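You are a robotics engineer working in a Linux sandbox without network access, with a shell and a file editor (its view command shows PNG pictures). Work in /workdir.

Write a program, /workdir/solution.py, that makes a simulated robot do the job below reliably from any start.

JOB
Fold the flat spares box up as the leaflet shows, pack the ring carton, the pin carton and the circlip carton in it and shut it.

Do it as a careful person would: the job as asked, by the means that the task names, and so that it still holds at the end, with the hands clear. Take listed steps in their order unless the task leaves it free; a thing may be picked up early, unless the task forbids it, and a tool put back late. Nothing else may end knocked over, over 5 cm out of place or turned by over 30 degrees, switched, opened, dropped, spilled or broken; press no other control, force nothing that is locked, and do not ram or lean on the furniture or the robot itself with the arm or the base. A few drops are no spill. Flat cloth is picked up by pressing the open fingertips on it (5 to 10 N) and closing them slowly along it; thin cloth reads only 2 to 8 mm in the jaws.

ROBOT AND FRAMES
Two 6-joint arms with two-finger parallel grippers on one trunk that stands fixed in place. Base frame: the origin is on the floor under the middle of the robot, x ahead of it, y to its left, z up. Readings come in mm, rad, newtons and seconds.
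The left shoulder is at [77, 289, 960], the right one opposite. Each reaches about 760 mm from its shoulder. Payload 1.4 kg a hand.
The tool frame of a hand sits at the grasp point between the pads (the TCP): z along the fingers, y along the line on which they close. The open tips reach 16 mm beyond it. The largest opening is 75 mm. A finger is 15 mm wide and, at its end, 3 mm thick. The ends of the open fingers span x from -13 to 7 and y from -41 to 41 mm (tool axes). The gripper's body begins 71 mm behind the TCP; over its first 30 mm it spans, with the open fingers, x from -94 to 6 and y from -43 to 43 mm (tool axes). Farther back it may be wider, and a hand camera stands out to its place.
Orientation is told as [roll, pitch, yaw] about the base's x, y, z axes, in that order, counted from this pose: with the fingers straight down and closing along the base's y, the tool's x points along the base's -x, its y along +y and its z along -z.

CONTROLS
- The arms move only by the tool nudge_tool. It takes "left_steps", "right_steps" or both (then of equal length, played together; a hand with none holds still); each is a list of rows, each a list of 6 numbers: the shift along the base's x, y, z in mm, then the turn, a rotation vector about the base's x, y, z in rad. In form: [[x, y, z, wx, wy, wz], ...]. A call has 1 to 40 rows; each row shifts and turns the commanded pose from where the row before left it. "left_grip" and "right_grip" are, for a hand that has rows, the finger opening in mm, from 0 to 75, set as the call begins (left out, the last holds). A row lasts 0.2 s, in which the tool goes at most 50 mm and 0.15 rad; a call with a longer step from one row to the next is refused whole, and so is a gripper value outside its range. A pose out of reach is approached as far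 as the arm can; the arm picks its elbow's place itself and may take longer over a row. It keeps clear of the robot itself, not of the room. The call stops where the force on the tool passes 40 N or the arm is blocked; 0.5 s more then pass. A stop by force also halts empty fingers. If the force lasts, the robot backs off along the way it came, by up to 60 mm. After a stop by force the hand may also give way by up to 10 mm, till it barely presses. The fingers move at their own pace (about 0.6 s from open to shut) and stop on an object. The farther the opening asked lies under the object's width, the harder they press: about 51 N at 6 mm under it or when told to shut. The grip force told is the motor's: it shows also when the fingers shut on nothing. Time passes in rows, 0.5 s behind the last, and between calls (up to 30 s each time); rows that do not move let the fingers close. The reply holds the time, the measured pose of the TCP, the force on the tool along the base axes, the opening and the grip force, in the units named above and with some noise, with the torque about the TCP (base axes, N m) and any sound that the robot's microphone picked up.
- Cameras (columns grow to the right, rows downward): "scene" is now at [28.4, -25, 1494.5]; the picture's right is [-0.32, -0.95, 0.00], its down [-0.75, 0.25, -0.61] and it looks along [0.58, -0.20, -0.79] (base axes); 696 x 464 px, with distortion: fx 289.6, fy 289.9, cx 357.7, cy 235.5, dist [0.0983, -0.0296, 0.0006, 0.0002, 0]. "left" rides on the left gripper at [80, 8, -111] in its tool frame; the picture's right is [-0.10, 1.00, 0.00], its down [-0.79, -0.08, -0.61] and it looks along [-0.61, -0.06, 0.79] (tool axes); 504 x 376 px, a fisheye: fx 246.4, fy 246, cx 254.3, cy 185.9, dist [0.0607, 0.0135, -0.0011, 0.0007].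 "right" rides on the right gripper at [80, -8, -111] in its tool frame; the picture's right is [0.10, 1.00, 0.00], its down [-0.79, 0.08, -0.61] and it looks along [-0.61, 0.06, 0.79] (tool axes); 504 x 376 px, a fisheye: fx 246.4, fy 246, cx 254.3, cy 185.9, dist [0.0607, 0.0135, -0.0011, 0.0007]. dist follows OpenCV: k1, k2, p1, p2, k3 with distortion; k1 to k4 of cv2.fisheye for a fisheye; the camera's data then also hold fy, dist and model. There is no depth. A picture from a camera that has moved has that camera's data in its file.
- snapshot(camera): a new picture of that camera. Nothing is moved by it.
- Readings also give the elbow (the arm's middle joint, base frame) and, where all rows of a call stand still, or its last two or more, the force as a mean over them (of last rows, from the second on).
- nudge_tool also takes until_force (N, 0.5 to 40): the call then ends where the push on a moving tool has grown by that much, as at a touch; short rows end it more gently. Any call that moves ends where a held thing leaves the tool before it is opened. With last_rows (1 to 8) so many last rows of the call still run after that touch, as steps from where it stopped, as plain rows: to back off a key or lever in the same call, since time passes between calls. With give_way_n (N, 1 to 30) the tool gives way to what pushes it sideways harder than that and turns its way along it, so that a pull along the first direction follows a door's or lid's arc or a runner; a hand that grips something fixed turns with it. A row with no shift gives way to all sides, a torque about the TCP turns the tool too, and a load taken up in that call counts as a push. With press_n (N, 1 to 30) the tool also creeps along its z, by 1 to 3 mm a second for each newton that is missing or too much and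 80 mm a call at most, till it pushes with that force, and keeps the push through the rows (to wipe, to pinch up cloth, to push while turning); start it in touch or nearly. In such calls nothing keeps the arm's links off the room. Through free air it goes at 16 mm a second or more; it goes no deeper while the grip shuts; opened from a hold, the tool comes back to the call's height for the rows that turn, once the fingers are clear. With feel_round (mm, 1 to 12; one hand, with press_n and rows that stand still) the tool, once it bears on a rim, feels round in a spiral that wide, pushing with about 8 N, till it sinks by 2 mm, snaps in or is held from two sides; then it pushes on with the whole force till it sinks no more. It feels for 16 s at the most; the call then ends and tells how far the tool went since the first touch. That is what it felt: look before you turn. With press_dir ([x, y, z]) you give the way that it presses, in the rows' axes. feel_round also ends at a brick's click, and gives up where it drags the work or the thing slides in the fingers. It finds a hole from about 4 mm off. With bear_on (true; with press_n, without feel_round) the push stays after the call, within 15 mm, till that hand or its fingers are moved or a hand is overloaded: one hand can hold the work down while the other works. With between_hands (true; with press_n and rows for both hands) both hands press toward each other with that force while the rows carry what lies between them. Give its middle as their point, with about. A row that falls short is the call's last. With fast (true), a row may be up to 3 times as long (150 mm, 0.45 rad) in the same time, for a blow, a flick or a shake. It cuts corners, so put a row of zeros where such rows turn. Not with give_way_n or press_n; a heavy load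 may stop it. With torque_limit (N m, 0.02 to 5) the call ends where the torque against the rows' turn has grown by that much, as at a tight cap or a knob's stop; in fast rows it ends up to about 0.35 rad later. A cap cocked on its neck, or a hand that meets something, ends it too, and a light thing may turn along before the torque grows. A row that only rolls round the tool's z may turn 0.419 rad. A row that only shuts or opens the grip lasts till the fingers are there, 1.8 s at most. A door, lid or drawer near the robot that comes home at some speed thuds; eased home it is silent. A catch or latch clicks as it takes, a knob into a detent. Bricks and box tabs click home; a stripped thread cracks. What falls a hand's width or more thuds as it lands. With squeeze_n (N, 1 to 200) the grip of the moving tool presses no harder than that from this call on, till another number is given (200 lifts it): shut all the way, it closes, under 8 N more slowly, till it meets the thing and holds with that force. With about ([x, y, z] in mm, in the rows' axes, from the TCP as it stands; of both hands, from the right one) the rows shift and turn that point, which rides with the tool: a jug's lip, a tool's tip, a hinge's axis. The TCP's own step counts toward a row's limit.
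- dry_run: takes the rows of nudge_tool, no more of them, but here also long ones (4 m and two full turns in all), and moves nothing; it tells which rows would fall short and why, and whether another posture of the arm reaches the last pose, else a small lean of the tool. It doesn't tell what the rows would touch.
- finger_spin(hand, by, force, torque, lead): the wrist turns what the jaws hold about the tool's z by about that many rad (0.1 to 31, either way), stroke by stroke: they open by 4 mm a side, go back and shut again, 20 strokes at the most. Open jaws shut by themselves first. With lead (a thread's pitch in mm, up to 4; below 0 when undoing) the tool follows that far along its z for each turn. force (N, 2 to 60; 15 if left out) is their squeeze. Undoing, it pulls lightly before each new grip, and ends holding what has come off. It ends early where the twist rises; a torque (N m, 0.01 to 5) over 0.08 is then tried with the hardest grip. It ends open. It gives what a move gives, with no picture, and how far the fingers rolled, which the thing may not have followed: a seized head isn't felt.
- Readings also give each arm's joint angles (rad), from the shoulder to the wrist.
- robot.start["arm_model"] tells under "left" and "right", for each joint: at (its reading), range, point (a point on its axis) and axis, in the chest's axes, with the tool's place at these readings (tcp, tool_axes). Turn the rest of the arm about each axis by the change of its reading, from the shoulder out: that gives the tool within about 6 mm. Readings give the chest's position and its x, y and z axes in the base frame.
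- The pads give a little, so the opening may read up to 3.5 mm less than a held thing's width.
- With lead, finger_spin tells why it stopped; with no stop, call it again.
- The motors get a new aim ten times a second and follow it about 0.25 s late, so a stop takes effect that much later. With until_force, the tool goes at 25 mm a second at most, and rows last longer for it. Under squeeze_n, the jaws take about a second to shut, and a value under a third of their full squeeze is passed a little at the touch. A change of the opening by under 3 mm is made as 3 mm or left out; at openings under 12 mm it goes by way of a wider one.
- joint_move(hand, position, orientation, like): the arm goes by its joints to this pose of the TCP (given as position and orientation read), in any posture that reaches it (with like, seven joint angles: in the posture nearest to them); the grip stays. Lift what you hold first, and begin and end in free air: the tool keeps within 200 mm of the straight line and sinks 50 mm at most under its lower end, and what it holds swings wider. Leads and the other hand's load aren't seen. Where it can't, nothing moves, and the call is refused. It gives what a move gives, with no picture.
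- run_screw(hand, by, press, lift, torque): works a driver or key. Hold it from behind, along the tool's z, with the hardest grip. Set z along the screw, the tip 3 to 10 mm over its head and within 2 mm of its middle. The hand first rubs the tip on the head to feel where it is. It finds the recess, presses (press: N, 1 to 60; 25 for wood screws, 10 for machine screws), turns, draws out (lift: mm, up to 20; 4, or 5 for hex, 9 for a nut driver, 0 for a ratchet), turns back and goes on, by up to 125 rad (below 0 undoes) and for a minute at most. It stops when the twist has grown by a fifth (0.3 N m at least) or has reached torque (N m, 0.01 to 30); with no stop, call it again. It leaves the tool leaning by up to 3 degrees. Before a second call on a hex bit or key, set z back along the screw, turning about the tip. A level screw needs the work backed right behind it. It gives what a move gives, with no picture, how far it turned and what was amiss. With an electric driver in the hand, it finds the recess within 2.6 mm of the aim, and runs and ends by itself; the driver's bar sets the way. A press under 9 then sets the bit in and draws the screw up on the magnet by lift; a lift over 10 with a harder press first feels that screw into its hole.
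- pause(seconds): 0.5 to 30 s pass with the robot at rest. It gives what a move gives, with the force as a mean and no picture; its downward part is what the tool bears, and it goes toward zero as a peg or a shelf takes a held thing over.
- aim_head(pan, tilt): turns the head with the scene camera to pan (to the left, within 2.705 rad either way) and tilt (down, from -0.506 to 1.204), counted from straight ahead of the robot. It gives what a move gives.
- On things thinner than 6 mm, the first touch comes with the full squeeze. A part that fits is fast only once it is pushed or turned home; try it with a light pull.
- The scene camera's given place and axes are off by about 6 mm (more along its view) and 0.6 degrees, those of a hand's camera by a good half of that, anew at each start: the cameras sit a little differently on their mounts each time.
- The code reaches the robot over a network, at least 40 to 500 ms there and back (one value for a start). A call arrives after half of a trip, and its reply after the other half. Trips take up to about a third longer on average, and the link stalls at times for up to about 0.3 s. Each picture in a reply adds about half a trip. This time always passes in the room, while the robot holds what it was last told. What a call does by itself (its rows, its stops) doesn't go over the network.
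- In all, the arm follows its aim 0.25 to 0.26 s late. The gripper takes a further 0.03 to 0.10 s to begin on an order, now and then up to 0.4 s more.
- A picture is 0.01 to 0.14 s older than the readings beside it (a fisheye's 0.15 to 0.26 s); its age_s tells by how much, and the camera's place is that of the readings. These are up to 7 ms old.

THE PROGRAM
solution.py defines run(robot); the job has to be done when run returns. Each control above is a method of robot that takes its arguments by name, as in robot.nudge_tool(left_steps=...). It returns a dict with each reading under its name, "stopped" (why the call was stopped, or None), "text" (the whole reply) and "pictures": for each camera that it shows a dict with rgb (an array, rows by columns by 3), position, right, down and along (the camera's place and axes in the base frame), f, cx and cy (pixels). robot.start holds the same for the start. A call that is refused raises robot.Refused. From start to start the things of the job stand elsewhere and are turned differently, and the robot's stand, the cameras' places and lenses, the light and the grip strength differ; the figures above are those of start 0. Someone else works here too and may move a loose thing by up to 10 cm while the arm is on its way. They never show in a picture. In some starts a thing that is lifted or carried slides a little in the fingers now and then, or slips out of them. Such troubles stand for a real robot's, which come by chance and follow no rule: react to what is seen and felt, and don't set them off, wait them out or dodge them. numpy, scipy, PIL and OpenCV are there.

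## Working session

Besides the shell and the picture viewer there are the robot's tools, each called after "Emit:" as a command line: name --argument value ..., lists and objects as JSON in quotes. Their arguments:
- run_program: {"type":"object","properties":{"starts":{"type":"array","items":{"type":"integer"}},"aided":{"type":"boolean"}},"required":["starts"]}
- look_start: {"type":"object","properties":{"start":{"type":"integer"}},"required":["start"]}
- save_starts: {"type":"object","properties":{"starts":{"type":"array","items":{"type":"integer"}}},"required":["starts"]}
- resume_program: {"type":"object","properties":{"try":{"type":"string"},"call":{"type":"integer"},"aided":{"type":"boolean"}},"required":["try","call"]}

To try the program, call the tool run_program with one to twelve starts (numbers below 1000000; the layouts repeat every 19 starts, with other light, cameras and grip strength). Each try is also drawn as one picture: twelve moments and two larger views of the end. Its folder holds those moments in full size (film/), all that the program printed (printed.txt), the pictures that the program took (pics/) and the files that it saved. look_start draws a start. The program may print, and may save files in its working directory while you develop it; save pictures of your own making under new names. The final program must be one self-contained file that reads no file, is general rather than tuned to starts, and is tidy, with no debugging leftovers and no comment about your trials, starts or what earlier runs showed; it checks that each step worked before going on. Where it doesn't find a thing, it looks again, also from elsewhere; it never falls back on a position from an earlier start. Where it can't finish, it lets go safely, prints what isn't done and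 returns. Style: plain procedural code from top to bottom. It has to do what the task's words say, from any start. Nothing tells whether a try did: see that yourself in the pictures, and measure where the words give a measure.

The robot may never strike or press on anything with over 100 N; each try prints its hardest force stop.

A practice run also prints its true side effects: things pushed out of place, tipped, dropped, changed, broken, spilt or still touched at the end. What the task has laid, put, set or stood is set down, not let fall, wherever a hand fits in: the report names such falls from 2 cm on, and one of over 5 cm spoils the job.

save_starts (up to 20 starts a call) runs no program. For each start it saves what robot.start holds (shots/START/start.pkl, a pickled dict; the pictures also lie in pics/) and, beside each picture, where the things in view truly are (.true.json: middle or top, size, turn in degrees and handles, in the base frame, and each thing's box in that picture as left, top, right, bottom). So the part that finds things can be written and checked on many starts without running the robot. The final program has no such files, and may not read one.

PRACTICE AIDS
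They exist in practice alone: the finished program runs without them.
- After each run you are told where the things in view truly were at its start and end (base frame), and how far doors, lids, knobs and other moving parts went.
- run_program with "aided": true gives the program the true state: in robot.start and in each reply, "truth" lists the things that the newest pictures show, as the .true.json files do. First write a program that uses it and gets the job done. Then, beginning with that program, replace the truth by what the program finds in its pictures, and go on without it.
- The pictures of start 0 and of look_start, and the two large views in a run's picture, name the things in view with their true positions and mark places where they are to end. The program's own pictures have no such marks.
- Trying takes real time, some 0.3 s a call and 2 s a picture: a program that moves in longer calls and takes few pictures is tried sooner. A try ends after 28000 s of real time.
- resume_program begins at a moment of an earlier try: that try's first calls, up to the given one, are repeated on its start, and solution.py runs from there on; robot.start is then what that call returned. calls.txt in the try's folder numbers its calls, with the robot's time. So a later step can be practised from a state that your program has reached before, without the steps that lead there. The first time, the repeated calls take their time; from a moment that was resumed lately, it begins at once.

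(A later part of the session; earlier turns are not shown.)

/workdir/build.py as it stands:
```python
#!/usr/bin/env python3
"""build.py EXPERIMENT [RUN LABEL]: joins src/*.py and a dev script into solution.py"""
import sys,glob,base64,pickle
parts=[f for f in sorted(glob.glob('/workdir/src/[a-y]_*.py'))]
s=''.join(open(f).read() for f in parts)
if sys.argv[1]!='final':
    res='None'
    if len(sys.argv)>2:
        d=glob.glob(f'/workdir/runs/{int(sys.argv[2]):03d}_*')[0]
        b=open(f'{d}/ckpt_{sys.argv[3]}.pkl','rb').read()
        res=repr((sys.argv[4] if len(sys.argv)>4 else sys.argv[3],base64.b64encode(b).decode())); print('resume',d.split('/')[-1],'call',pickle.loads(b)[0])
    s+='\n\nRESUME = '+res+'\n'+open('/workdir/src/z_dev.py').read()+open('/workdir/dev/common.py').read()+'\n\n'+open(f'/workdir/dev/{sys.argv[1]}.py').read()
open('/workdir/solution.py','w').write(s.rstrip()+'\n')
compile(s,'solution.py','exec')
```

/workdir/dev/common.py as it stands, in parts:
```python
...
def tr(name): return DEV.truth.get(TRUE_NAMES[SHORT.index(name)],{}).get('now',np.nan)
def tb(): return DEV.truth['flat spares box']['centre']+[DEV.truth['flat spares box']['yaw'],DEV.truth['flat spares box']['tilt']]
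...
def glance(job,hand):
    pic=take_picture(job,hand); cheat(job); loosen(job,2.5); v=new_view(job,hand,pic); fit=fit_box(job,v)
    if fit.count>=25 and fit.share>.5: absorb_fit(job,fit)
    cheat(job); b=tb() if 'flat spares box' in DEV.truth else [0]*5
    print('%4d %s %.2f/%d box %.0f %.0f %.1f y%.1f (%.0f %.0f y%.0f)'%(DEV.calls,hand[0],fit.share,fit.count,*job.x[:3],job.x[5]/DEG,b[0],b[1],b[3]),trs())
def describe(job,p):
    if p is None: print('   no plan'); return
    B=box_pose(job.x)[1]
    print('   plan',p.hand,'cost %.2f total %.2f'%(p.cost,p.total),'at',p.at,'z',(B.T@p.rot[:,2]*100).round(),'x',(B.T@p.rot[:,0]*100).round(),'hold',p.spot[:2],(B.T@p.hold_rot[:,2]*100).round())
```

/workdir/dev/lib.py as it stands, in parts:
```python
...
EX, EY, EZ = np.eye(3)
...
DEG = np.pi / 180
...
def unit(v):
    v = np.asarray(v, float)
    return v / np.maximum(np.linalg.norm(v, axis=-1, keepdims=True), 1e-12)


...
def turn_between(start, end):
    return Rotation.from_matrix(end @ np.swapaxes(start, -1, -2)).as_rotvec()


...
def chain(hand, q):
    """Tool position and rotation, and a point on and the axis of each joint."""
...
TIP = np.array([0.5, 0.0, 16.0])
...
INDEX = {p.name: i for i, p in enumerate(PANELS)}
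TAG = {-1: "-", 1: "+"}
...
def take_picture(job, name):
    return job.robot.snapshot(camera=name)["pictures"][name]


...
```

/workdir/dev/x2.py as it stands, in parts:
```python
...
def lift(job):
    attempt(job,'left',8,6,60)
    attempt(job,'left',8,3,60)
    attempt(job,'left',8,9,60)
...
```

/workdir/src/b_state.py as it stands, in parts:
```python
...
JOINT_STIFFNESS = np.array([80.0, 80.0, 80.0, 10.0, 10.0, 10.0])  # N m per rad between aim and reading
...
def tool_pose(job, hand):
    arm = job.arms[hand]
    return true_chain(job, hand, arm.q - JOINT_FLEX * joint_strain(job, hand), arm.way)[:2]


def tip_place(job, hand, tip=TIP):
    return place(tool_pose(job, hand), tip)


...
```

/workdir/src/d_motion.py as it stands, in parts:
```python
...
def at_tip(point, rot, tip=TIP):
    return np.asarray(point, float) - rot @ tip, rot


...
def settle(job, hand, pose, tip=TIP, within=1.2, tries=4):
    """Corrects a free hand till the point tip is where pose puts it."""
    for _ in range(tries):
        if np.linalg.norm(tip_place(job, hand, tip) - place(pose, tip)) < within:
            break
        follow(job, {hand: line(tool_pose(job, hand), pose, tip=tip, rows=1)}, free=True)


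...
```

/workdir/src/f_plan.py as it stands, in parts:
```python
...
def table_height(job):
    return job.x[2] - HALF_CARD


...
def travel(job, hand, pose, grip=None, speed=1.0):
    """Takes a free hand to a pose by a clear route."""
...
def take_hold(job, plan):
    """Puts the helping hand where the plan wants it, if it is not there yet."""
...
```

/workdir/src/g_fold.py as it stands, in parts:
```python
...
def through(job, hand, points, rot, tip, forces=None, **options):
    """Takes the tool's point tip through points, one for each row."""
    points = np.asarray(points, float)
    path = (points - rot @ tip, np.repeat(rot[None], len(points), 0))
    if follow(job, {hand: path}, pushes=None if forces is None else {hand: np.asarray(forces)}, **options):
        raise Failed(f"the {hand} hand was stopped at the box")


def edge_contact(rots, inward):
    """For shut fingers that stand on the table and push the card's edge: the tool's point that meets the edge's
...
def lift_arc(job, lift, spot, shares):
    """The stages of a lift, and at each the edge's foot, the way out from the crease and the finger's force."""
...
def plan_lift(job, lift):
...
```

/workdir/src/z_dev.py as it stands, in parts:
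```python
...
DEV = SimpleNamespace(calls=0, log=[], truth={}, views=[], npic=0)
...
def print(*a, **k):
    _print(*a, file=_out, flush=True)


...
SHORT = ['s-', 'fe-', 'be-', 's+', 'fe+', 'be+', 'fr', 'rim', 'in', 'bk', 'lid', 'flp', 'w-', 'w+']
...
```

```bash
cd /workdir; cat src/c_vision.py dev/x6.py dev/calls.py dev/offline.py p; ls runs | tail -5; ls runs/024_start4
```

```text
# ---------------------------------------------------------------- seeing the box

SHELF = grid_points(np.linspace(20, 165, 4), np.linspace(-420, 420, 9), [860, 900])


def take_picture(job, name):
    return job.robot.snapshot(camera=name)["pictures"][name]


def colour_maps(picture):
    """Warmth (log of red over blue) and log brightness."""
    rgb = cv2.GaussianBlur(picture["rgb"].astype(np.float32), (0, 0), 0.7) + 6
    return np.log(rgb[..., 0] / rgb[..., 2]), np.log(rgb.mean(2))


def sample(image, pixels, beyond=np.nan):
    pixels = np.asarray(pixels, np.float32)
    flat = pixels.reshape(-1, pixels.shape[-2], 2) if pixels.ndim > 2 else pixels[None]
    if flat.size == 0:
        return np.zeros(pixels.shape[:-1], np.float32)
    values = cv2.remap(image, flat, None, cv2.INTER_LINEAR, borderMode=cv2.BORDER_CONSTANT, borderValue=beyond)
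    return values.reshape(pixels.shape[:-1] + image.shape[2:])


def robot_mask(job, name, picture, camera):
    """1 where the robot may hide the scene, or the lens gives no picture."""
    mask = np.zeros(picture["rgb"].shape[:2], np.uint8)
    shapes = [SHELF] if name == "scene" else []
    for hand in HANDS:
        parts = arm_shapes(job, hand)
        shapes += parts[:3] if hand == name else parts
    for points in shapes:
        points = points[unit(local(camera, points))[:, 2] > (0.3 if name == "scene" else 0.05)]
        if len(points) > 2:
            cv2.fillConvexPoly(mask, cv2.convexHull(project(picture, camera, points).round().astype(np.int32)), 1)
    if name != "scene":
        rows, columns = np.indices(mask.shape)
        mask[np.hypot(columns - picture["cx"], rows - picture["cy"]) > 1.13 * picture["f"]] = 1
    size = 5 if name == "scene" else 9
    return cv2.dilate(mask, np.ones((size, size), np.uint8)).astype(np.float32)


def new_view(job, name, picture):
    camera, slope = camera_state(job, name, picture)
    warmth, light = colour_maps(picture)
    return SimpleNamespace(name=name, picture=picture, camera=camera, slope=slope, warmth=warmth, light=light,
                           mask=robot_mask(job, name, picture, camera), card=None)


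def shifted_camera(camera, change):
    return camera[0] + change[:3], turn(change[3:]) @ camera[1]


def visible_edges(view, camera, poses, chosen=None):
    """Where the panels' edges lie in the picture, and whether card or background lies beyond them."""
    pick = np.arange(len(EDGES.panel)) if chosen is None else np.flatnonzero(chosen[EDGES.panel])
    panel, crease = EDGES.panel[pick], EDGES.crease[pick]
    rots = np.array([p[1] for p in poses])[panel]
    points = np.array([p[0] for p in poses])[panel] + np.einsum("nij,nj->ni", rots, EDGES.at[pick])
    outward = np.einsum("nij,nj->ni", rots, EDGES.normal[pick])
    along = np.cross(rots[..., 2], outward)
    ray = unit(points - camera[0])
    facing = -(ray * rots[..., 2]).sum(1)
    across = unit(np.cross(along, ray))
    across *= np.sign((across * outward).sum(1))[:, None]
    points = points + HALF_CARD * np.where(crease[:, None], across, rots[..., 2] * np.sign(facing)[:, None])
    pixels = project(view.picture, camera, points)
    gradient = np.stack([project(view.picture, camera, points + e) - pixels for e in np.eye(3)], -1)
    normal = unit(np.einsum("nij,nj->ni", gradient, along)[:, ::-1] * [1, -1])
    scale = np.einsum("ni,nij,nj->n", normal, gradient, across)
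    normal *= np.sign(scale)[:, None]
    scale = np.maximum(np.abs(scale), 0.05)
    rows = np.arange(len(pick))
    depths = ray_depths(poses, camera[0], points - across * 1.0, 1.0)
    depths[panel, rows] = np.inf
    distance = np.linalg.norm(points - camera[0], axis=1)
    seen = depths.min(0) > 1 - 5 / distance
    depths = ray_depths(poses, camera[0], points + across * (1.5 + 2.5 / scale)[:, None])
    depths[panel, rows] = np.inf
    backed = np.isfinite(depths.min(0))
    seen &= ~(backed & (crease | (depths.min(0) < 1 + 7 / distance)))
    seen &= (sample(view.mask, pixels, 1.0) < 0.5) & (local(camera, points)[:, 2] > 20)
    seen &= np.abs(facing) * scale * 35 > 3
    return SimpleNamespace(panel=panel[seen], points=points[seen], pixels=pixels[seen], normal=normal[seen],
                           scale=scale[seen], backed=backed[seen],
                           gradient=np.einsum("ni,nij->nj", normal, gradient)[seen])


def card_warmth(view, edges):
    inside = sample(view.warmth, edges.pixels - 5 * edges.normal)
    inside = inside[np.isfinite(inside)]
    return float(np.clip(np.percentile(inside, 75), 0.22, 0.75)) if len(inside) > 10 else 0.45


def edge_strength(view, edges, reach):
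    """How much each place along the edges' normals looks like the edge of card."""
    offsets = np.arange(-reach - 2.5, reach + 2.6, 0.5)
    pixels = edges.pixels[:, None] + edges.normal[:, None] * offsets[:, None]
    warmth, light = sample(view.warmth, pixels), sample(view.light, pixels)
    free = sample(view.mask, pixels, 1.0) < 0.5
    cooler = warmth[:, 3:-7] - warmth[:, 7:-3]
    darker = light[:, 3:-7] - light[:, 7:-3]
    on_card = warmth[:, :-10] > view.card - 0.2
    off_card = warmth[:, 10:] < view.card - 0.17
    silhouette = (np.maximum(cooler, 0) + 0.6 * np.abs(darker)) * np.where(off_card, 1.0, 0.3)
    inner = np.maximum(darker, -0.7 * darker) * np.where(off_card, 0.3, 1.0)
    strength = np.where(edges.backed[:, None], inner, silhouette) * (on_card & free[:, :-10] & free[:, 10:])
    return offsets[5:-5], np.nan_to_num(strength)


def strongest(offsets, strength, spread, least):
    """For each profile the offset of the best peak near its middle, and whether there is one."""
    padded = np.pad(strength, ((0, 0), (2, 2)))
    peaks = (strength >= padded[:, 1:-3]) & (strength >= padded[:, 3:-1]) & (strength > least)
    score = peaks * np.minimum(strength, 0.35) * np.exp(-0.5 * (offsets / spread[:, None]) ** 2)
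    best = score.argmax(1)
    rows = np.arange(len(best))
    near = np.stack([padded[rows, best + k] for k in range(5)], 1)
    near = np.maximum(near - 0.5 * near[:, 2:3], 1e-9)
    return offsets[best] + 0.5 * (near @ np.arange(-2, 3)) / near.sum(1), score[rows, best] > 0.1 * least


def edge_slopes(edges, camera, poses):
    """Pixels by which each edge moves outward for a unit change of box pose, creases and camera pose."""
    g = edges.gradient
    origin, rot = poses[0]
    yaw = unit(rot[:, 0] * [1, 1, 0])
    axes = np.array([yaw, np.cross(EZ, yaw), EZ])
    pivots = np.array([place(pose, p.point) for pose, p in zip(poses[1:], PANELS[1:])])
    creases = np.array([pose[1] @ p.axis for pose, p in zip(poses[1:], PANELS[1:])])
    folds = np.einsum("nkj,nj->nk", np.cross(creases, edges.points[:, None] - pivots), g) * MOVED_BY[edges.panel]
    return np.hstack([g, np.cross(edges.points - origin, g) @ axes.T, folds,
                      -g, -np.cross(edges.points - camera[0], g)])


def fit_box(job, view):
    """Fits the box's edges to one picture. Returns the fit; absorb_fit takes it into the filter."""
    slope = np.vstack([np.eye(len(job.x))[:20], view.slope])
    jitter = [0.3] * 3 + [0.0005 if view.name == "scene" else 0.0012] * 3
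    prior = slope @ job.cov @ slope.T + np.diag(np.r_[[1e-12] * 20, np.square(jitter)])
    weight = np.linalg.inv(prior)
    change, posterior, share, count = np.zeros(26), prior, 0.0, 0
    for shrink in (1.0, 0.7, 0.5, 0.3, 0.18, 0.1, 0.05, 0.0, 0.0):
        state = job.x[:20] + change[:20]
        camera = shifted_camera(view.camera, change[20:])
        poses = panel_poses(box_pose(state), state[FOLDS])
        edges = visible_edges(view, camera, poses)
        if len(edges.panel) < 8:
            break
        view.card = card_warmth(view, edges)
        slopes = edge_slopes(edges, camera, poses)
        noise = np.hypot(0.45, 0.5 * edges.scale)
        doubt = np.sqrt(np.maximum(np.einsum("ni,ij,nj->n", slopes, shrink ** 2 * prior + posterior * (shrink < 1),
                                             slopes), 0))
        spread = np.minimum(np.hypot(doubt, 1.5 * noise), 22)
        found, ok = strongest(*edge_strength(view, edges, np.ceil(2.2 * spread.max())), spread, 0.05)
        step = np.zeros(26)
        for width in (1.5, 1.0, 0.6, 0.4):
            miss = found - slopes @ step
            tolerance = np.hypot(width * np.minimum(doubt, 22), 1.3 * noise)
            trust = ok * np.where(edges.backed, 0.5, 1.0) / (1 + (miss / tolerance) ** 2) ** 2
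            trust = trust / (2.0 * np.hypot(noise, 0.25 * shrink * doubt)) ** 2
            posterior = np.linalg.inv(weight + slopes.T @ (slopes * trust[:, None]))
            step = posterior @ (slopes.T @ (trust * found) - weight @ change)
        change = change + step
        good = ok & (np.abs(found - slopes @ step) < 2.5 * noise)
        count, share = int(good.sum()), good[~edges.backed].sum() / max((~edges.backed).sum(), 1)
    return SimpleNamespace(slope=slope, prior=prior, change=change, posterior=posterior, share=share, count=count)


def absorb_fit(job, fit):
    absorb(job, fit.slope, fit.prior, fit.change, fit.posterior)


def finger_outline(opening):
    """Points on the fingers' outline as their own camera sees it, with the edges' directions and outsides."""
    rows = []
    for side in (1, -1):
        for z in np.arange(13.0, -10, -2):
            back, front = (np.interp(-z, -FINGER[:, 0], FINGER[:, k]) for k in (1, 2))
            thick = 3 + 0.05 * (16 - z) + 0.003 * (16 - z) ** 2
            rows.append([back, side * opening / 2, z, 0.8, 0, 1, 0, -side, 0])
            rows.append([front, side * (opening / 2 + thick), z, -0.08, -side * 0.15, 1, 0, side, 0])
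        for y in (1.0, 1.4, 1.8):
            rows.append([6, side * (opening / 2 + y), 16, 0, 1, 0, 0, 0, 1])
    rows = np.array(rows)
    return rows[:, :3], rows[:, 3:6], rows[:, 6:]


def fit_fingers(job, hand, picture):
    """Finds how the hand's camera sits on its mount from where it sees the open fingers."""
    points, along, away = finger_outline(job.arms[hand].opening)
    light = np.exp(colour_maps(picture)[1])
    slope = np.eye(len(job.x))[ARM[hand]][-6:]
    prior = slope @ job.cov @ slope.T
    weight = np.linalg.inv(prior)
    change = np.zeros(6)
    for spread in (7.0, 5.0, 3.0, 2.0, 1.5, 1.5):
        camera = shifted_camera(camera_mount(job, hand), change)
        pixels = project(picture, camera, points)
        gradient = np.stack([project(picture, camera, points + e) - pixels for e in np.eye(3)], -1)
        normal = unit(np.einsum("nij,nj->ni", gradient, along)[:, ::-1] * [1, -1])
        normal *= np.sign(np.einsum("ni,nij,nj->n", normal, gradient, away))[:, None]
        g = np.einsum("ni,nij->nj", normal, gradient)
        offsets = np.arange(-2.5 * spread - 1, 2.5 * spread + 1.1, 0.5)
        profile = sample(light, pixels[:, None] + normal[:, None] * offsets[:, None])
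        rise = (profile[:, 4:] - profile[:, :-4]) / 150 * (profile[:, :-4] < 120)
        found, ok = strongest(offsets[2:-2], np.nan_to_num(rise), np.full(len(points), spread), 0.1)
        slopes = np.hstack([-g, -np.cross(points - camera[0], g)])
        step = np.zeros(6)
        for tolerance in (spread, spread / 2):
            trust = ok / (1 + ((found - slopes @ step) / tolerance) ** 2) ** 2 / 0.8 ** 2
            posterior = np.linalg.inv(weight + slopes.T @ (slopes * trust[:, None]))
            step = posterior @ (slopes.T @ (trust * found) - weight @ change)
        change = change + step
    share = (ok & (np.abs(found) < 1.2)).mean()
    if share > 0.7:
        absorb(job, slope, prior, change, posterior)
    return share > 0.7


def table_map(view, origin, size, step, image, height):
    """An image of the view laid on the level plane at height; rows run along x and columns along y."""
    x, y = np.meshgrid(origin[0] + step * np.arange(size[0]), origin[1] + step * np.arange(size[1]), indexing="ij")
    points = np.stack([x, y, np.full(x.shape, height)], -1)
    pixels = project(view.picture, view.camera, points)
    seen = (sample(view.mask, pixels, 1.0) < 0.5) & (unit(local(view.camera, points))[..., 2] > 0.35)
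    return np.nan_to_num(sample(image, pixels, 0.0)), seen


def find_blank(job, view):
    """Searches the whole table for the flat blank. Returns how well it matches, and x, y and yaw."""
    step, half = 5.0, 66
    origin = np.array([100.0, -500.0]) - half * step
    size = (140 + 2 * half, 210 + 2 * half)
    warmth, seen = table_map(view, origin, size, step, view.warmth, job.x[2])
    light = table_map(view, origin, size, step, view.light, job.x[2])[0]
    grey = np.median(view.warmth)
    card = np.clip((warmth - grey - 0.22) / 0.1, -1, 1)
    card = np.where(light < np.median(view.light) - 0.45, -1, card) * seen
    best = (-1.0, 0, 0, 0)
    for yaw in np.arange(0, 360, 4) * DEG:
        shape = np.zeros((2 * half + 1,) * 2, np.uint8)
        for panel in PANELS:
            corners = panel.corners @ spin(2, yaw)[:2, :2].T / step + half
            cv2.fillConvexPoly(shape, (corners[:, ::-1] * 16).round().astype(np.int32), 1, shift=4)
        ring = cv2.dilate(shape, np.ones((11, 11), np.uint8)) - shape
        pattern = (shape / shape.sum() - ring / ring.sum()).astype(np.float32) / 2
        _, score, _, (j, i) = cv2.minMaxLoc(cv2.matchTemplate(card.astype(np.float32), pattern, cv2.TM_CCORR))
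        best = max(best, (score, *(origin + step * (np.array([i, j]) + half)), yaw))
    return best


FLOOR=grid_points([-70,-35,0,35,70],[-45,0,45],[1.5])
def contact2(rots,opening,inward):
    P=claw_points(opening); points=turned(rots,P)
    h=points[...,2]-points[...,2].min(1,keepdims=True); lead=points@inward
    low=P[points[...,2].argmin(1)]; side=np.sign(low[:,1]+1e-9)
    same=(np.sign(P[None,:,1]+1e-9)==side[:,None])|(opening==0)
    other=np.where(same,np.inf,h).min(1)
    front=np.stack([np.where((h<=k)&same,lead,-np.inf).max(1) for k in (0.9,3.0,7.0)],1)
    over=np.arctan(np.maximum((front[:,1]-front[:,0])/2.1,(front[:,2]-front[:,1])/4))
    pick=np.where((h<=3)&same,lead,-np.inf).argmax(1); rows=np.arange(len(rots))
    tips=np.einsum("nji,nj->ni",rots,points[rows,pick]-h[rows,pick,None]*EZ)
    padface=-side*(rots[:,:,1]@inward)
    return tips,over,other,padface,rots[:,:,0]@inward
def trials(job):
    job.leaflet=(unit([1,0,-.25]),unit([1,0,-.25])@[job.x[0]+290,0,740])
    name='side+'; spot=np.array([144.6,30]); hand='left'; rise=11*DEG
    cases=[(t,l,w) for t,l in ((-7,-15),(7,-15),(-7,-30),(0,0)) for w in range(0,360,30)]
    for want3 in cases:
        kind,want,opening=str(want3),0,0
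        ch=tool_choices(np.pi+job.x[5],*[[w] for w in want3])
        stages,points,ways=lift_arc(job,name,name,spot,[0,0,rise]); points[0]+=12*ways[0]+20*EZ
        tips,over,other,pad,xf=contact2(ch,opening,-ways[0]); keep=np.array([True])
        rots=np.repeat(ch[keep,None],3,1); pos=points-np.einsum("nkij,nj->nki",rots,tips[keep])
        costs,balls=path_costs(job,hand,pos,rots,opening,stages,[name]); costs+=.6*(1+rots[:,0,2,2])
        opts=[SimpleNamespace(hand=hand,cost=costs[i],balls=balls[i],rot=rots[i,0],tip=tips[keep][i],opening=opening,at=spot,overhang=over[keep][i],pad=pad[keep][i]) for i in best_few(costs,balls,5)]
        p=pair_up(job,opts,FLOOR,stages[1:],lambda held,o:(np.abs(held[:,1]-30)/90)**2+(held[:,0]+70)**2/3000)
        if p is None or p.total>6: continue
        B=box_pose(job.x)[1]; kind+=' z%s x%s over %.0f'%((B.T@p.rot[:,2]*100).round(),(B.T@p.rot[:,0]*100).round(),p.overhang/DEG)
        take_hold(job,p,16); rot,tip=p.rot,p.tip; thrust=7
        travel(job,hand,at_tip(points[0],rot,tip),opening); cheat(job); loosen(job,2.5); look(job,hand)
        rises=rise*np.array([0,.3,.65,1]); _,points,ways=lift_arc(job,name,name,spot,rises)
        out=unit(ways[0]*[1,1,0]); foot=np.r_[points[0,:2],table_height(job)]
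        settle(job,hand,at_tip(foot+9*out+9*EZ,rot,tip),tip,2.5,2)
        through(job,hand,[foot+a*out+b*EZ for a,b in ((9,4),(9,0),(9,0),(5,0),(1,0),(0,0),(0,0))],rot,tip,[-a*out-b*EZ for a,b in ((0,0),(0,1),(0,3),(1,3),(2,3),(thrust/2,3),(thrust,2))],rest=1)
        miss=tip_place(job,hand,tip)-points[0]
        ups=unit(np.cross(np.cross(ways,EZ),ways)); F=2.6*np.minimum(rises/.2,1)[:,None]*ups-thrust*ways
        through(job,hand,points[1:]+miss*[1,1,0],rot,tip,F[1:],rest=1)
        m2=tip_place(job,hand,tip)-points[0]; take_picture(job,hand); a1=tr('s+')
        print('   ==> %s %d: contact out %.1f up %.1f; lifted out %.1f up %.1f angle %.1f later %.1f'%(kind,want,miss@out,miss[2],m2@out,m2[2],a1,tr('s+')))
        here=tip_place(job,hand,tip)
        through(job,hand,[here+5*EZ+s*(foot+14*out-here)*[1,1,0] for s in (.1,.5,1)]+[foot+14*out+25*EZ],rot,tip,free=True)
DEV_STEPS=[('survey',survey),('sides',trials)]
"""calls.py RUN FROM TO: readings per call, tips in the true box frame"""
exec(open('/workdir/dev/offline.py').read())
d=glob.glob(f'/workdir/runs/{int(sys.argv[1]):03d}_*')[0]
log,views=pickle.load(open(d+'/log.pkl','rb'))
for c,n,kw,r in log:
    if not int(sys.argv[2])<=c<=int(sys.argv[3]): continue
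    if n=='snapshot':
        b=[t for t in r.get('truth',[]) if t['name']=='flat spares box']
        print(c,'snap',kw['camera'],b and (b[0]['centre'],b[0]['yaw'])); continue
    s='%d %s t%.1f'%(c,n[:5],r['clock'])
    b=[t for t in r.get('truth',[]) if t['name']=='flat spares box']
    for h in HANDS:
        s+=' | %s%d %s F%s'%(h[0],len(kw.get(h+'_steps',[])),place(told_tool(r,h),TIP).round(1),np.round(r[h+'_wrist_force']).astype(int))
    print(s,b and (b[0]['centre'],b[0]['yaw']))
"""loads the built solution without running it; make(start) gives a job at the true layout"""
import sys,pickle,json,glob,os
os.chdir('/tmp'); src=open('/workdir/solution.py').read(); exec(compile(src,'solution.py','exec')); print=_print
def make(s):
    st=pickle.load(open(f'/workdir/shots/{s}/start.pkl','rb')); job=new_job(SimpleNamespace(start=st))
    T={}
    for f in glob.glob(f'/workdir/shots/{s}/**/*.true.json',recursive=True):
        for t in json.load(open(f))['things']: T[t['name']]=t
    b=T['flat spares box']; job.x[[0,1,5]]=*b['centre'][:2],b['yaw']*DEG
    n=unit([1,0,-.25]) if s not in (5,18) else unit([.707,.707,-.25])
    job.leaflet=(n,n@(np.r_[job.x[:2],740]+235*unit(n*[1,1,0])))
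    job.obstacles={k:(np.array(t['centre']),np.hypot(*t['size'][:2])/2) for k,t in T.items() if 'carton' in k}
    for h in HANDS: job.arms[h].q=solve_joints(h,*park_pose(h))[0]
    return job
#!/bin/bash
d=$(ls -d /workdir/runs/${1:-*}* | tail -1); echo $d; grep -v '^$' $d/out.txt | cut -c1-${2:-230}
020_start4
021_start4
022_start4
023_start4
024_start4
calls.txt
ckpt_ears.pkl
ckpt_end.pkl
ckpt_sides.pkl
film
film.png
log.pkl
out.txt
pics
printed.txt
solution.py
```

View /workdir/start0/pics/000_scene.png

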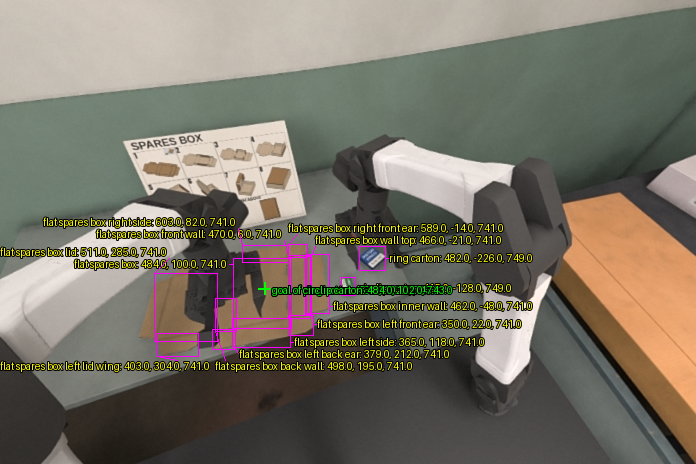

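```bash
cd /workdir; cat > dev/x7.py <<'E'
def steplift(job,lift):
    plan=plan_lift(job,lift); describe(job,plan)
    hand,rot,tip=plan.hand,plan.rot,plan.tip
    take_hold(job,plan)
    shares=np.array([0,3,6,9,12,15,18,21,25,30,36,42])/45
    _,points,ways,_=lift_arc(job,lift,plan.at,shares)
    travel(job,hand,at_tip(points[0]+12*ways[0]+20*EZ,rot,tip),0); glance(job,hand)
    _,points,ways,forces=lift_arc(job,lift,plan.at,shares)
    out=unit(ways[0]*[1,1,0]); foot=np.r_[points[0,:2],table_height(job)]
    settle(job,hand,at_tip(foot+9*out+9*EZ,rot,tip),tip,3,1)
    through(job,hand,[foot+a*out+b*EZ for a,b in ((9,4),(9,0),(9,0))],rot,tip,[-b*EZ for b in (0,1,3)],rest=1)
    m=tip_place(job,hand,tip)-points[0]; print('   down: out %.1f up %.1f'%(m@out,m[2]),'over %.0f'%(edge_contact(rot[None],-out)[1][0]/DEG),'tip',tip)
    take_picture(job,hand)
    through(job,hand,[foot+a*out for a in (5,1,0,0)],rot,tip,[a*forces[0]-b*EZ for a,b in ((0.15,3),(0.3,3),(0.6,3),(1,2))],rest=1)
    miss=tip_place(job,hand,tip)-points[0]
    for k in range(len(shares)):
        if k: through(job,hand,points[k:k+1]+miss*[1,1,0],rot,tip,forces[k:k+1],rest=1)
        take_picture(job,hand)
        m=tip_place(job,hand,tip)-points[0]; a=job.arms[hand]
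        r=np.array([m@out+48.1,m[2]])
        F=np.linalg.lstsq(np.cross(*(lambda p,R,P,A:(A,(p+R@TIP-P)/1000))(*chain(hand,a.q))),JOINT_STIFFNESS*(a.aim-a.q),rcond=None)[0]
        print('  %d want %2.0f true %5.1f | tip r %.1f ang %.1f side %.1f | Fread %s Fspring %s lag %s rot %s'%(DEV.calls,shares[k]*45,tr(SHORT[INDEX[lift.crease]-1]),np.hypot(*r),np.arctan2(r[1],r[0])/DEG,m@np.cross(EZ,out),
            np.array([out,EZ])@job.reply[hand+'_wrist_force'],np.array([out,EZ])@F,((a.aim-a.q)*1000).round(),turn_between(rot,tool_pose(job,hand)[1])/DEG),tb())
        if np.hypot(*r)<30: break
    here=tip_place(job,hand,tip)
    through(job,hand,[here+8*EZ+s*(foot+14*out-here)*[1,1,0] for s in (.1,.5,1)]+[foot+14*out+35*EZ],rot,tip,free=True)
    glance(job,hand)
def sides(job):
    job.leaflet=(unit([1,0,-.25]),unit([1,0,-.25])@[job.x[0]+290,0,740]); job.random=np.random.default_rng(0); job.variety=0
    for s in (-1,1):
        name='side'+TAG[s]; spots=[np.array([s*144.6,v]) for v in (0,-40,40)]
        steplift(job,SimpleNamespace(crease=name,panel=name,spots=spots,rise=45*DEG,support='floor'))
DEV_STEPS=[('survey',survey),('sides',sides)]
E
./build.py x7 16 sides
```

```text
resume 016_start4 call 21
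```

Emit:
resume_program --try "016_start4" --call 21 --aided true

```text
start 4: the program ran to its end; ended at 120 s after 64 calls; force stops 0; side effects: kit box is still touched; picture: runs/025_start4/film.png
truly, at the start (base frame, mm): flat spares box middle [372.0, 136.0, 741.0], turned 2.0 degrees; ring carton middle [448.0, -132.0, 749.0], turned 167.0 degrees; flat spares box inside top [372.0, 137.0, 743.0], turned 2.0 degrees; pin carton middle [535.0, -189.0, 750.0], turned -83.0 degrees; circlip carton middle [525.0, -75.0, 749.0], turned -74.0 degrees; flat spares box left side middle [251.0, 132.0, 741.0], turned to 0.0 degrees (shut 90.0, open 0.0); flat spares box left front ear middle [255.0, 34.0, 741.0], turned to -0.0 degrees (shut 90.0, open 0.0); flat spares box front wall middle [375.0, 40.0, 741.0], turned to -0.0 degrees (shut 90.0, open 0.0); flat spares box wall top middle [376.0, 13.0, 741.0], turned to -0.0 degrees (shut 90.0, open 0.0); flat spares box inner wall middle [377.0, -14.0, 741.0], turned to -0.0 degrees (shut 90.0, open 0.0); flat spares box left back ear middle [248.0, 227.0, 741.0], turned to 0.0 degrees (shut 90.0, open 0.0); flat spares box back wall middle [369.0, 231.0, 741.0], turned to -0.0 degrees (shut 90.0, open 0.0); flat spares box right side middle [492.0, 140.0, 741.0], turned to 0.0 degrees (shut 90.0, open 0.0); flat spares box right front ear middle [496.0, 42.0, 741.0], turned to -0.0 degrees (shut 90.0, open 0.0); flat spares box right back ear middle [489.0, 235.0, 741.0], turned to 0.0 degrees (shut 90.0, open 0.0); flat spares box left lid wing middle [255.0, 321.0, 741.0], turned to 0.0 degrees (shut 90.0, open 0.0)
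truly, at the end (base frame, mm): flat spares box middle [371.0, 135.0, 741.0], turned 2.0 degrees; ring carton middle [448.0, -132.0, 749.0], turned 167.0 degrees; flat spares box inside top [371.0, 137.0, 743.0], turned 2.0 degrees; pin carton middle [535.0, -189.0, 750.0], turned -83.0 degrees; circlip carton middle [525.0, -75.0, 749.0], turned -74.0 degrees; flat spares box right side middle [492.0, 139.0, 743.0], turned to 4.6 degrees (shut 90.0, open 0.0); flat spares box front wall middle [375.0, 39.0, 742.0], turned to 0.0 degrees (shut 90.0, open 0.0); flat spares box back wall middle [368.0, 231.0, 742.0], turned to 0.0 degrees (shut 90.0, open 0.0); flat spares box wall top middle [376.0, 12.0, 742.0], turned to -0.0 degrees (shut 90.0, open 0.0); flat spares box left side middle [251.0, 131.0, 742.0], turned to 0.1 degrees (shut 90.0, open 0.0); flat spares box right front ear middle [495.0, 42.0, 743.0], turned to -0.0 degrees (shut 90.0, open 0.0); flat spares box right back ear middle [489.0, 234.0, 743.0], turned to 0.0 degrees (shut 90.0, open 0.0); flat spares box inner wall middle [377.0, -15.0, 742.0], turned to -0.0 degrees (shut 90.0, open 0.0); flat spares box left front ear middle [254.0, 34.0, 742.0], turned to 0.0 degrees (shut 90.0, open 0.0); flat spares box left back ear middle [248.0, 226.0, 742.0], turned to 0.0 degrees (shut 90.0, open 0.0); leaflet middle [722.0, 171.0, 873.0], turned -91.0 degrees
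truly, parts that move: flat spares box left side turns from 90 (shut) to 0 (open) degrees: 0 at the start, 0 to 14.2 on the way, 0.1 at the end; flat spares box left front ear turns from 90 (shut) to 0 (open) degrees: -0 at the start, -0 to -0 on the way, 0 at the end; flat spares box front wall turns from 90 (shut) to 0 (open) degrees: -0 at the start, -0 to -0 on the way, 0 at the end; flat spares box wall top turns from 90 (shut) to 0 (open) degrees: -0 at the start, -0 to -0 on the way, -0 at the end; flat spares box inner wall turns from 90 (shut) to 0 (open) degrees: -0 at the start, -0 to -0 on the way, -0 at the end; flat spares box left back ear turns from 90 (shut) to 0 (open) degrees: 0 at the start, 0 to 0 on the way, 0 at the end; flat spares box back wall turns from 90 (shut) to 0 (open) degrees: -0 at the start, -0 to -0 on the way, 0 at the end; flat spares box right side turns from 90 (shut) to 0 (open) degrees: 0 at the start, 0 to 20.7 on the way, 4.6 at the end
```

```bash
cd /workdir; ./p; ls runs/025*/pics | head -80 | tr '\n' ' '
```

```text
/workdir/runs/025_start4
--- sides at call 21, clock 46
   plan left cost 0.73 total 1.41 at [-144.6    0. ] z [-24. -50. -83.] x [-14.  87. -48.] hold [32.  0.] [ -5.  67. -74.]
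  25 l 0.92/78 box 377 126 742.6 y0.8 (372 136 y2) 
   down: out 9.5 up -2.4 over 27 tip [ 7.6  3.7 14.7]
  30 want  0 true   0.1 | tip r 49.4 ang -1.6 side 0.8 | Fread [13.1  2.6] Fspring [-8.9 -5.4] lag [  23.   -0.  -46. -124.   65.  -46.] rot [-0.1  0.2 -0.1] [372.0, 136.0, 741.0, 2.0, 0]
  32 want  3 true   3.9 | tip r 48.2 ang 2.3 side 1.2 | Fread [ 3.8 -5.1] Fspring [-5.7  7.5] lag [   6.  -37.  -36. -119.   74.  -14.] rot [-0.3 -0.1  0.1] [372.0, 136.0, 741.0, 2.0, 0]
  34 want  6 true   6.8 | tip r 48.4 ang 4.7 side 0.5 | Fread [ 6.6 -6.4] Fspring [-7.   6.6] lag [   8.  -35.  -50. -116.   66.  -21.] rot [ 0.1 -0.3  0.2] [372.0, 136.0, 741.0, 2.0, 0]
  36 want  9 true   8.8 | tip r 48.7 ang 6.6 side 0.2 | Fread [ 8.3 -7.3] Fspring [-6.9  8.5] lag [   9.  -40.  -51. -118.   40.  -46.] rot [ 0.3 -0.1  0.2] [372.0, 136.0, 741.0, 2.0, 0]
  38 want 12 true  11.4 | tip r 48.4 ang 8.9 side -0.1 | Fread [ 7.6 -6.4] Fspring [-7.8  9. ] lag [  15.  -41.  -55. -117.   39.  -39.] rot [ 0.2 -0.5 -0.1] [372.0, 136.0, 741.0, 2.0, 0]
  40 want 15 true  14.2 | tip r 47.9 ang 11.7 side 0.4 | Fread [ 7.7 -6.8] Fspring [-8.6  9. ] lag [  21.  -39.  -56. -114.   44.  -22.] rot [-0.  -0.6 -0.2] [372.0, 136.0, 741.0, 2.0, 0]
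  42 want 18 true   0.1 | tip r 33.8 ang 116.2 side 23.9 | Fread [-0.2 -2.6] Fspring [-0.7  2.2] lag [  5.  -8.  -6.  -4.  15. -12.] rot [ -4.4 -12.3   1.1] [372.0, 136.0, 741.0, 2.0, 0]
  44 want 21 true   0.1 | tip r 30.3 ang 113.2 side 22.3 | Fread [0.5 2.8] Fspring [ 1.  -4.3] lag [-5. 14. 16.  3. 15. -7.] rot [ -4.  -11.9   0.6] [372.0, 136.0, 741.0, 2.0, 0]
  46 want 25 true   0.1 | tip r 30.2 ang 112.5 side 21.6 | Fread [-0.1  1.4] Fspring [ 0.5 -2.7] lag [-4.  9.  8. 18. 18. -8.] rot [ -4.  -11.9   0.6] [372.0, 136.0, 741.0, 2.0, 0]
  48 want 30 true   0.1 | tip r 27.1 ang 102.6 side 17.1 | Fread [ 0.  -1.6] Fspring [0.5 3.5] lag [ -0. -10.  -1.   9.  17. -10.] rot [ -2.9 -10.7   0.4] [372.0, 136.0, 741.0, 2.0, 0]
  50 l 0.94/92 box 378 126 742.4 y1.7 (372 136 y2) 
   plan left cost 0.08 total 0.71 at [144.6   0. ] z [  0. -26. -97.] x [  0.  97. -26.] hold [0. 0.] [ 43.  15. -89.]
  56 l 0.88/52 box 379 123 742.6 y0.5 (372 135 y2) 
   down: out 10.0 up 4.4 over 9 tip [ 7.  -2.9 15.7]
  61 want  0 true   0.0 | tip r 50.3 ang 5.7 side -2.7 | Fread [14.4  1. ] Fspring [-8.8  0.5] lag [-20.  15.  43. 151. -47.  34.] rot [-0.7 -0.6  0.5] [372.0, 135.0, 741.0, 2.0, 0]
  63 want  3 true   0.1 | tip r 50.1 ang 4.6 side -3.9 | Fread [-3.9  1.4] Fspring [-4.  -5.3] lag [-23.  47.  12. 173. -26.  18.] rot [-0.6  0.1  0.1] [372.0, 135.0, 741.0, 2.0, 0]
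  65 want  6 true   2.2 | tip r 49.9 ang 6.6 side -3.8 | Fread [-0.2 -1.3] Fspring [-6.2 -0.3] lag [-22.  19.  19. 170. -28.  19.] rot [-0.4  0.3 -0. ] [372.0, 135.0, 741.0, 2.0, 0]
  67 want  9 true   4.4 | tip r 50.1 ang 10.1 side -3.6 | Fread [17. -2.] Fspring [-9.3  4.9] lag [-22. -11.  33. 160. -30.  25.] rot [-0.4 -0.  -0.2] [372.0, 135.0, 741.0, 2.0, 0]
  69 want 12 true   7.4 | tip r 51.2 ang 12.2 side -3.8 | Fread [ 4.6 -3.3] Fspring [-8.4  5. ] lag [-22. -11.  21. 178. -33.  47.] rot [-0.3  0.1 -0.1] [372.0, 135.0, 741.0, 2.0, 0]
  71 want 15 true   7.6 | tip r 51.6 ang 13.8 side -3.8 | Fread [14.5 -3.4] Fspring [-12.4   7.4] lag [-23. -24.  53. 155. -33.  47.] rot [-0.3  0.1 -0.1] [372.0, 135.0, 741.0, 2.0, 0]
  73 want 18 true   8.7 | tip r 51.3 ang 14.6 side -3.8 | Fread [16.8 -3.2] Fspring [-11.8   7. ] lag [-22. -22.  48. 159. -35.  48.] rot [-0.2 -0.1 -0.2] [372.0, 135.0, 741.0, 2.0, 0]
  75 want 21 true  11.9 | tip r 52.9 ang 16.7 side -4.0 | Fread [17.2 -3.6] Fspring [-11.2   6.1] lag [-23. -14.  38. 204. -35.  49.] rot [-0.5 -0.7 -0.1] [372.0, 135.0, 741.0, 2.0, 0]
  77 want 25 true  12.0 | tip r 53.5 ang 17.0 side -4.0 | Fread [16.  -3.9] Fspring [-12.8   7.6] lag [-24. -22.  48. 205. -37.  49.] rot [-0.4 -0.8 -0.1] [372.0, 135.0, 741.0, 2.0, 0]
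  79 want 30 true  16.8 | tip r 53.5 ang 21.3 side -3.9 | Fread [17.9 -3.8] Fspring [-12.5   6.7] lag [-25. -17.  47. 206. -36.  51.] rot [-0.5 -0.9 -0.2] [372.0, 135.0, 741.0, 2.0, 0]
  81 want 36 true  20.7 | tip r 53.7 ang 24.8 side -3.9 | Fread [18.2 -3. ] Fspring [-12.7   6.5] lag [-25. -15.  48. 209. -37.  52.] rot [-0.5 -1.2 -0.3] [371.0, 135.0, 741.0, 2.0, 0]
  83 want 42 true   4.6 | tip r 34.3 ang 138.0 side 7.7 | Fread [ 4.2 -0.7] Fspring [-2.3  2.4] lag [ -3. -11.  12.  18. -11.  17.] rot [ 3.5 13.2  0.7] [371.0, 135.0, 741.0, 2.0, 0]
  85 l 0.89/85 box 376 122 742.3 y1.8 (371 135 y2) s+ 5
--- end at call 85, clock 120
035_left.json 035_left.png 038_left.json 038_left.png 040_left.json 040_left.png 043_left.json 043_left.png 045_left.json 045_left.png 047_left.json 047_left.png 049_left.json 049_left.png 051_left.json 051_left.png 054_left.json 054_left.png 056_left.json 056_left.png 058_left.json 058_left.png 060_left.json 060_left.png 063_left.json 063_left.png 072_left.json 072_left.png 075_left.json 075_left.png 077_left.json 077_left.png 079_left.json 079_left.png 082_left.json 082_left.png 084_left.json 084_left.png 086_left.json 086_left.png 088_left.json 088_left.png 090_left.json 090_left.png 092_left.json 092_left.png 095_left.json 095_left.png 097_left.json 097_left.png 099_left.json 099_left.png 101_left.json 101_left.png 104_left.json 104_left.png 
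```

```bash
cd /workdir; cat > dev/mont.py <<'E'
"""mont.py RUN OUT x0 y0 x1 y1 scale cols names...: crops side by side"""
import sys,glob,cv2,numpy as np
d=glob.glob(f'/workdir/runs/{int(sys.argv[1]):03d}_*')[0]
x0,y0,x1,y1=map(int,sys.argv[3:7]); s=float(sys.argv[7]); cols=int(sys.argv[8]); ims=[]
for n in sys.argv[9:]:
    f=glob.glob(f'{d}/pics/{n}*.png')[0]; im=cv2.imread(f)[y0:y1,x0:x1]
    im=cv2.resize(im,None,fx=s,fy=s,interpolation=cv2.INTER_CUBIC); cv2.putText(im,n,(4,16),0,.55,(0,255,255),1); ims.append(im)
while len(ims)%cols: ims.append(0*ims[0])
cv2.imwrite('/workdir/pics/'+sys.argv[2]+'.png',np.vstack([np.hstack(ims[i:i+cols]) for i in range(0,len(ims),cols)]))
E
python3 dev/mont.py 25 m1 194 160 314 260 3 4 038 040 047 051 075 077 090 101
```

```text
(no output)
```

View /workdir/pics/m1.png

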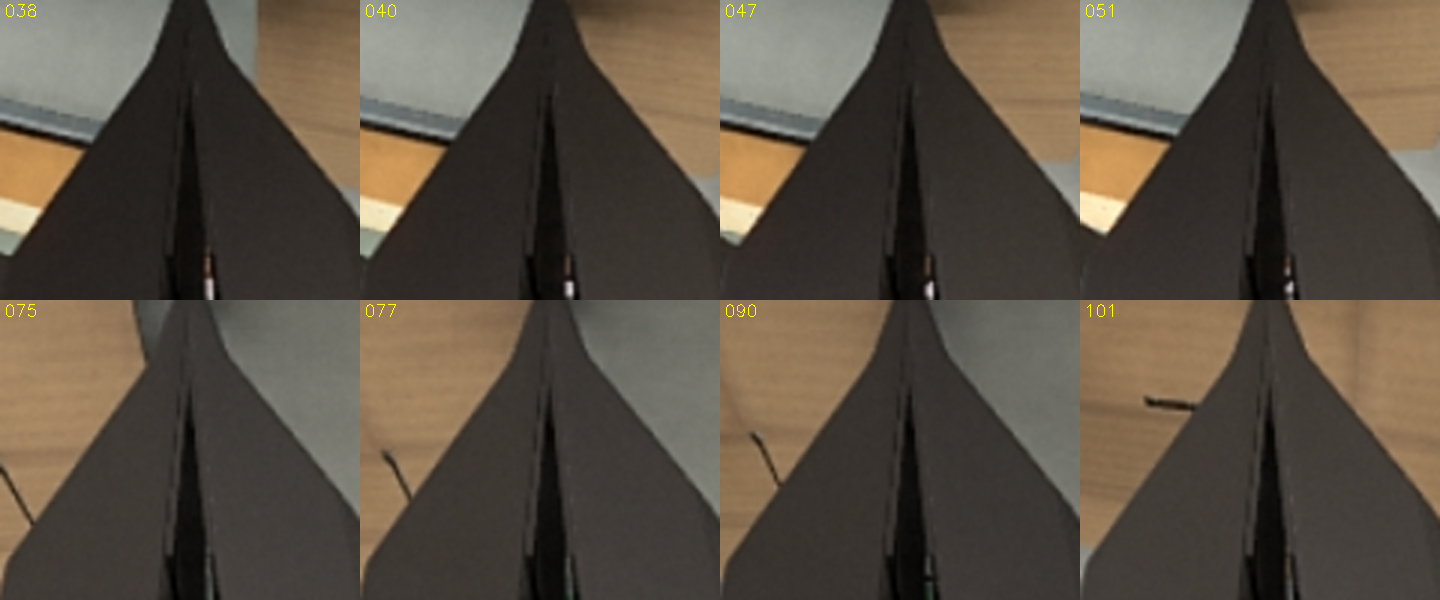

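```bash
cd /workdir; python3 dev/mont.py 25 m1 224 125 284 185 5 5 038 040 045 049 051 075 077 086 095 099
```

```text
(no output)
```

View /workdir/pics/m1.png

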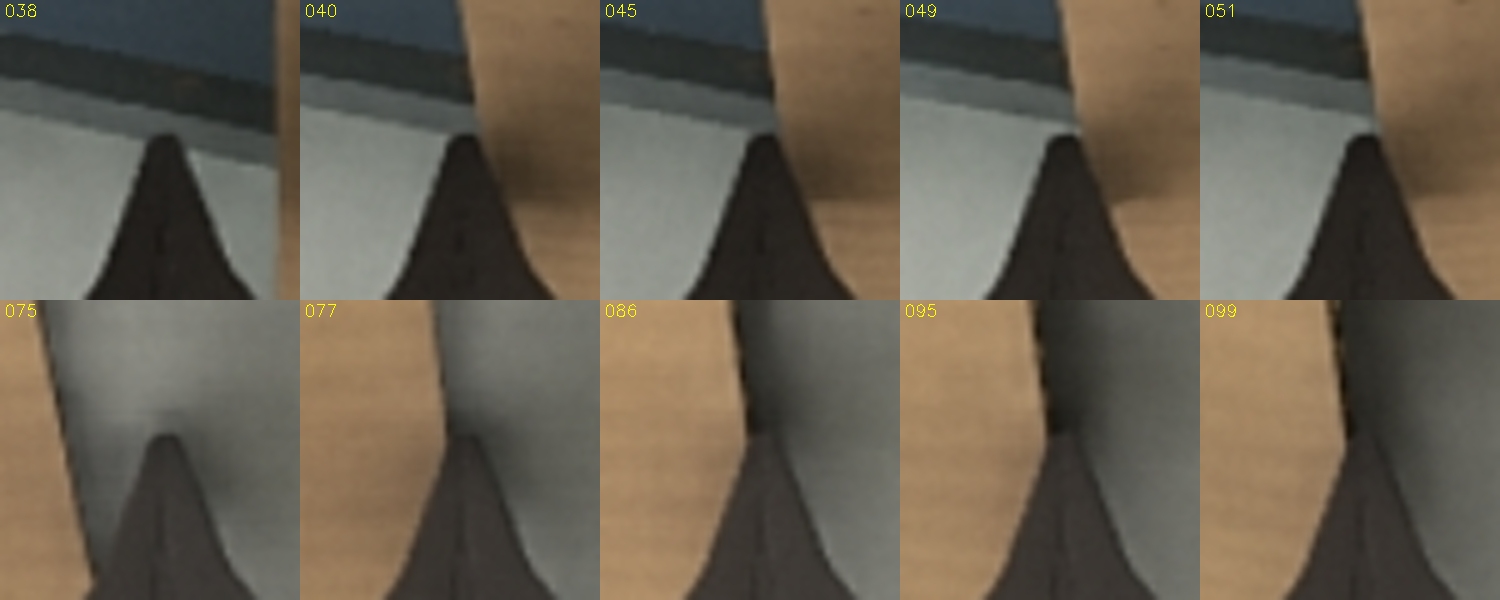

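```bash
cd /workdir; cat > dev/x7.py <<'E'
def steplift(job,lift):
    plan=plan_lift(job,lift); describe(job,plan)
    hand,rot,tip=plan.hand,plan.rot,plan.tip
    take_hold(job,plan)
    shares=np.array([0,3,6,9,12,15,18,21,25,29,33,38,45])/45
    _,points,ways,_=lift_arc(job,lift,plan.at,shares)
    travel(job,hand,at_tip(points[0]+12*ways[0]+20*EZ,rot,tip),0); glance(job,hand)
    _,points,ways,forces=lift_arc(job,lift,plan.at,shares)
    out=unit(ways[0]*[1,1,0]); foot=np.r_[points[0,:2],table_height(job)]
    through(job,hand,[foot+a*out+b*EZ for a,b in ((10,12),(9,5),(9,0),(9,0),(9,0))],rot,tip,[-b*EZ for b in (0,0,1,4,7)],rest=1)
    m=tip_place(job,hand,tip)-points[0]; s='   over %.0f down: out %.1f up %.1f'%(edge_contact(rot[None],-out)[1][0]/DEG,m@out,m[2])
    foot[2]+=m[2]
    through(job,hand,[foot+a*out for a in (8,5,2,0,0,0,0,0)],rot,tip,[a*forces[0]-b*EZ for a,b in ((0,3),(0.15,1),(0.3,1),(0.5,1),(.5,5),(.5,8),(.8,8),(1,5))],rest=1)
    miss=tip_place(job,hand,tip)-points[0]; s+=' contact out %.1f up %.1f'%(miss@out,miss[2])
    for a,b in ((0,5),(5,9),(9,13)):
        through(job,hand,points[a:b]+miss,rot,tip,forces[a:b],rest=1)
        m=tip_place(job,hand,tip)-points[0]-miss; r=np.array([m@out+48.1,m[2]])
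        s+=' | %.0f: %.1f (r %.1f a %.1f s %.1f)'%(shares[b-1]*45,tr(SHORT[INDEX[lift.crease]-1]),np.hypot(*r),np.arctan2(r[1],r[0])/DEG,m@np.cross(EZ,out))
        if np.hypot(*r)<40 or r[0]<15: break
    print(s)
    here=tip_place(job,hand,tip)
    through(job,hand,[here+8*EZ+s*(foot+14*out-here)*[1,1,0] for s in (.1,.5,1)]+[foot+14*out+45*EZ],rot,tip,free=True)
    glance(job,hand)
def sides(job):
    job.leaflet=(unit([1,0,-.25]),unit([1,0,-.25])@[job.x[0]+250,0,740]); job.random=np.random.default_rng(0); job.variety=0
    for s in (-1,1):
        name='side'+TAG[s]; spots=[np.array([s*144.6,v]) for v in (0,-40,40)]
        steplift(job,SimpleNamespace(crease=name,panel=name,spots=spots,rise=45*DEG,support='floor'))
DEV_STEPS=[('survey',survey),('sides',sides)]
E
./build.py x7
```

```text
(no output)
```

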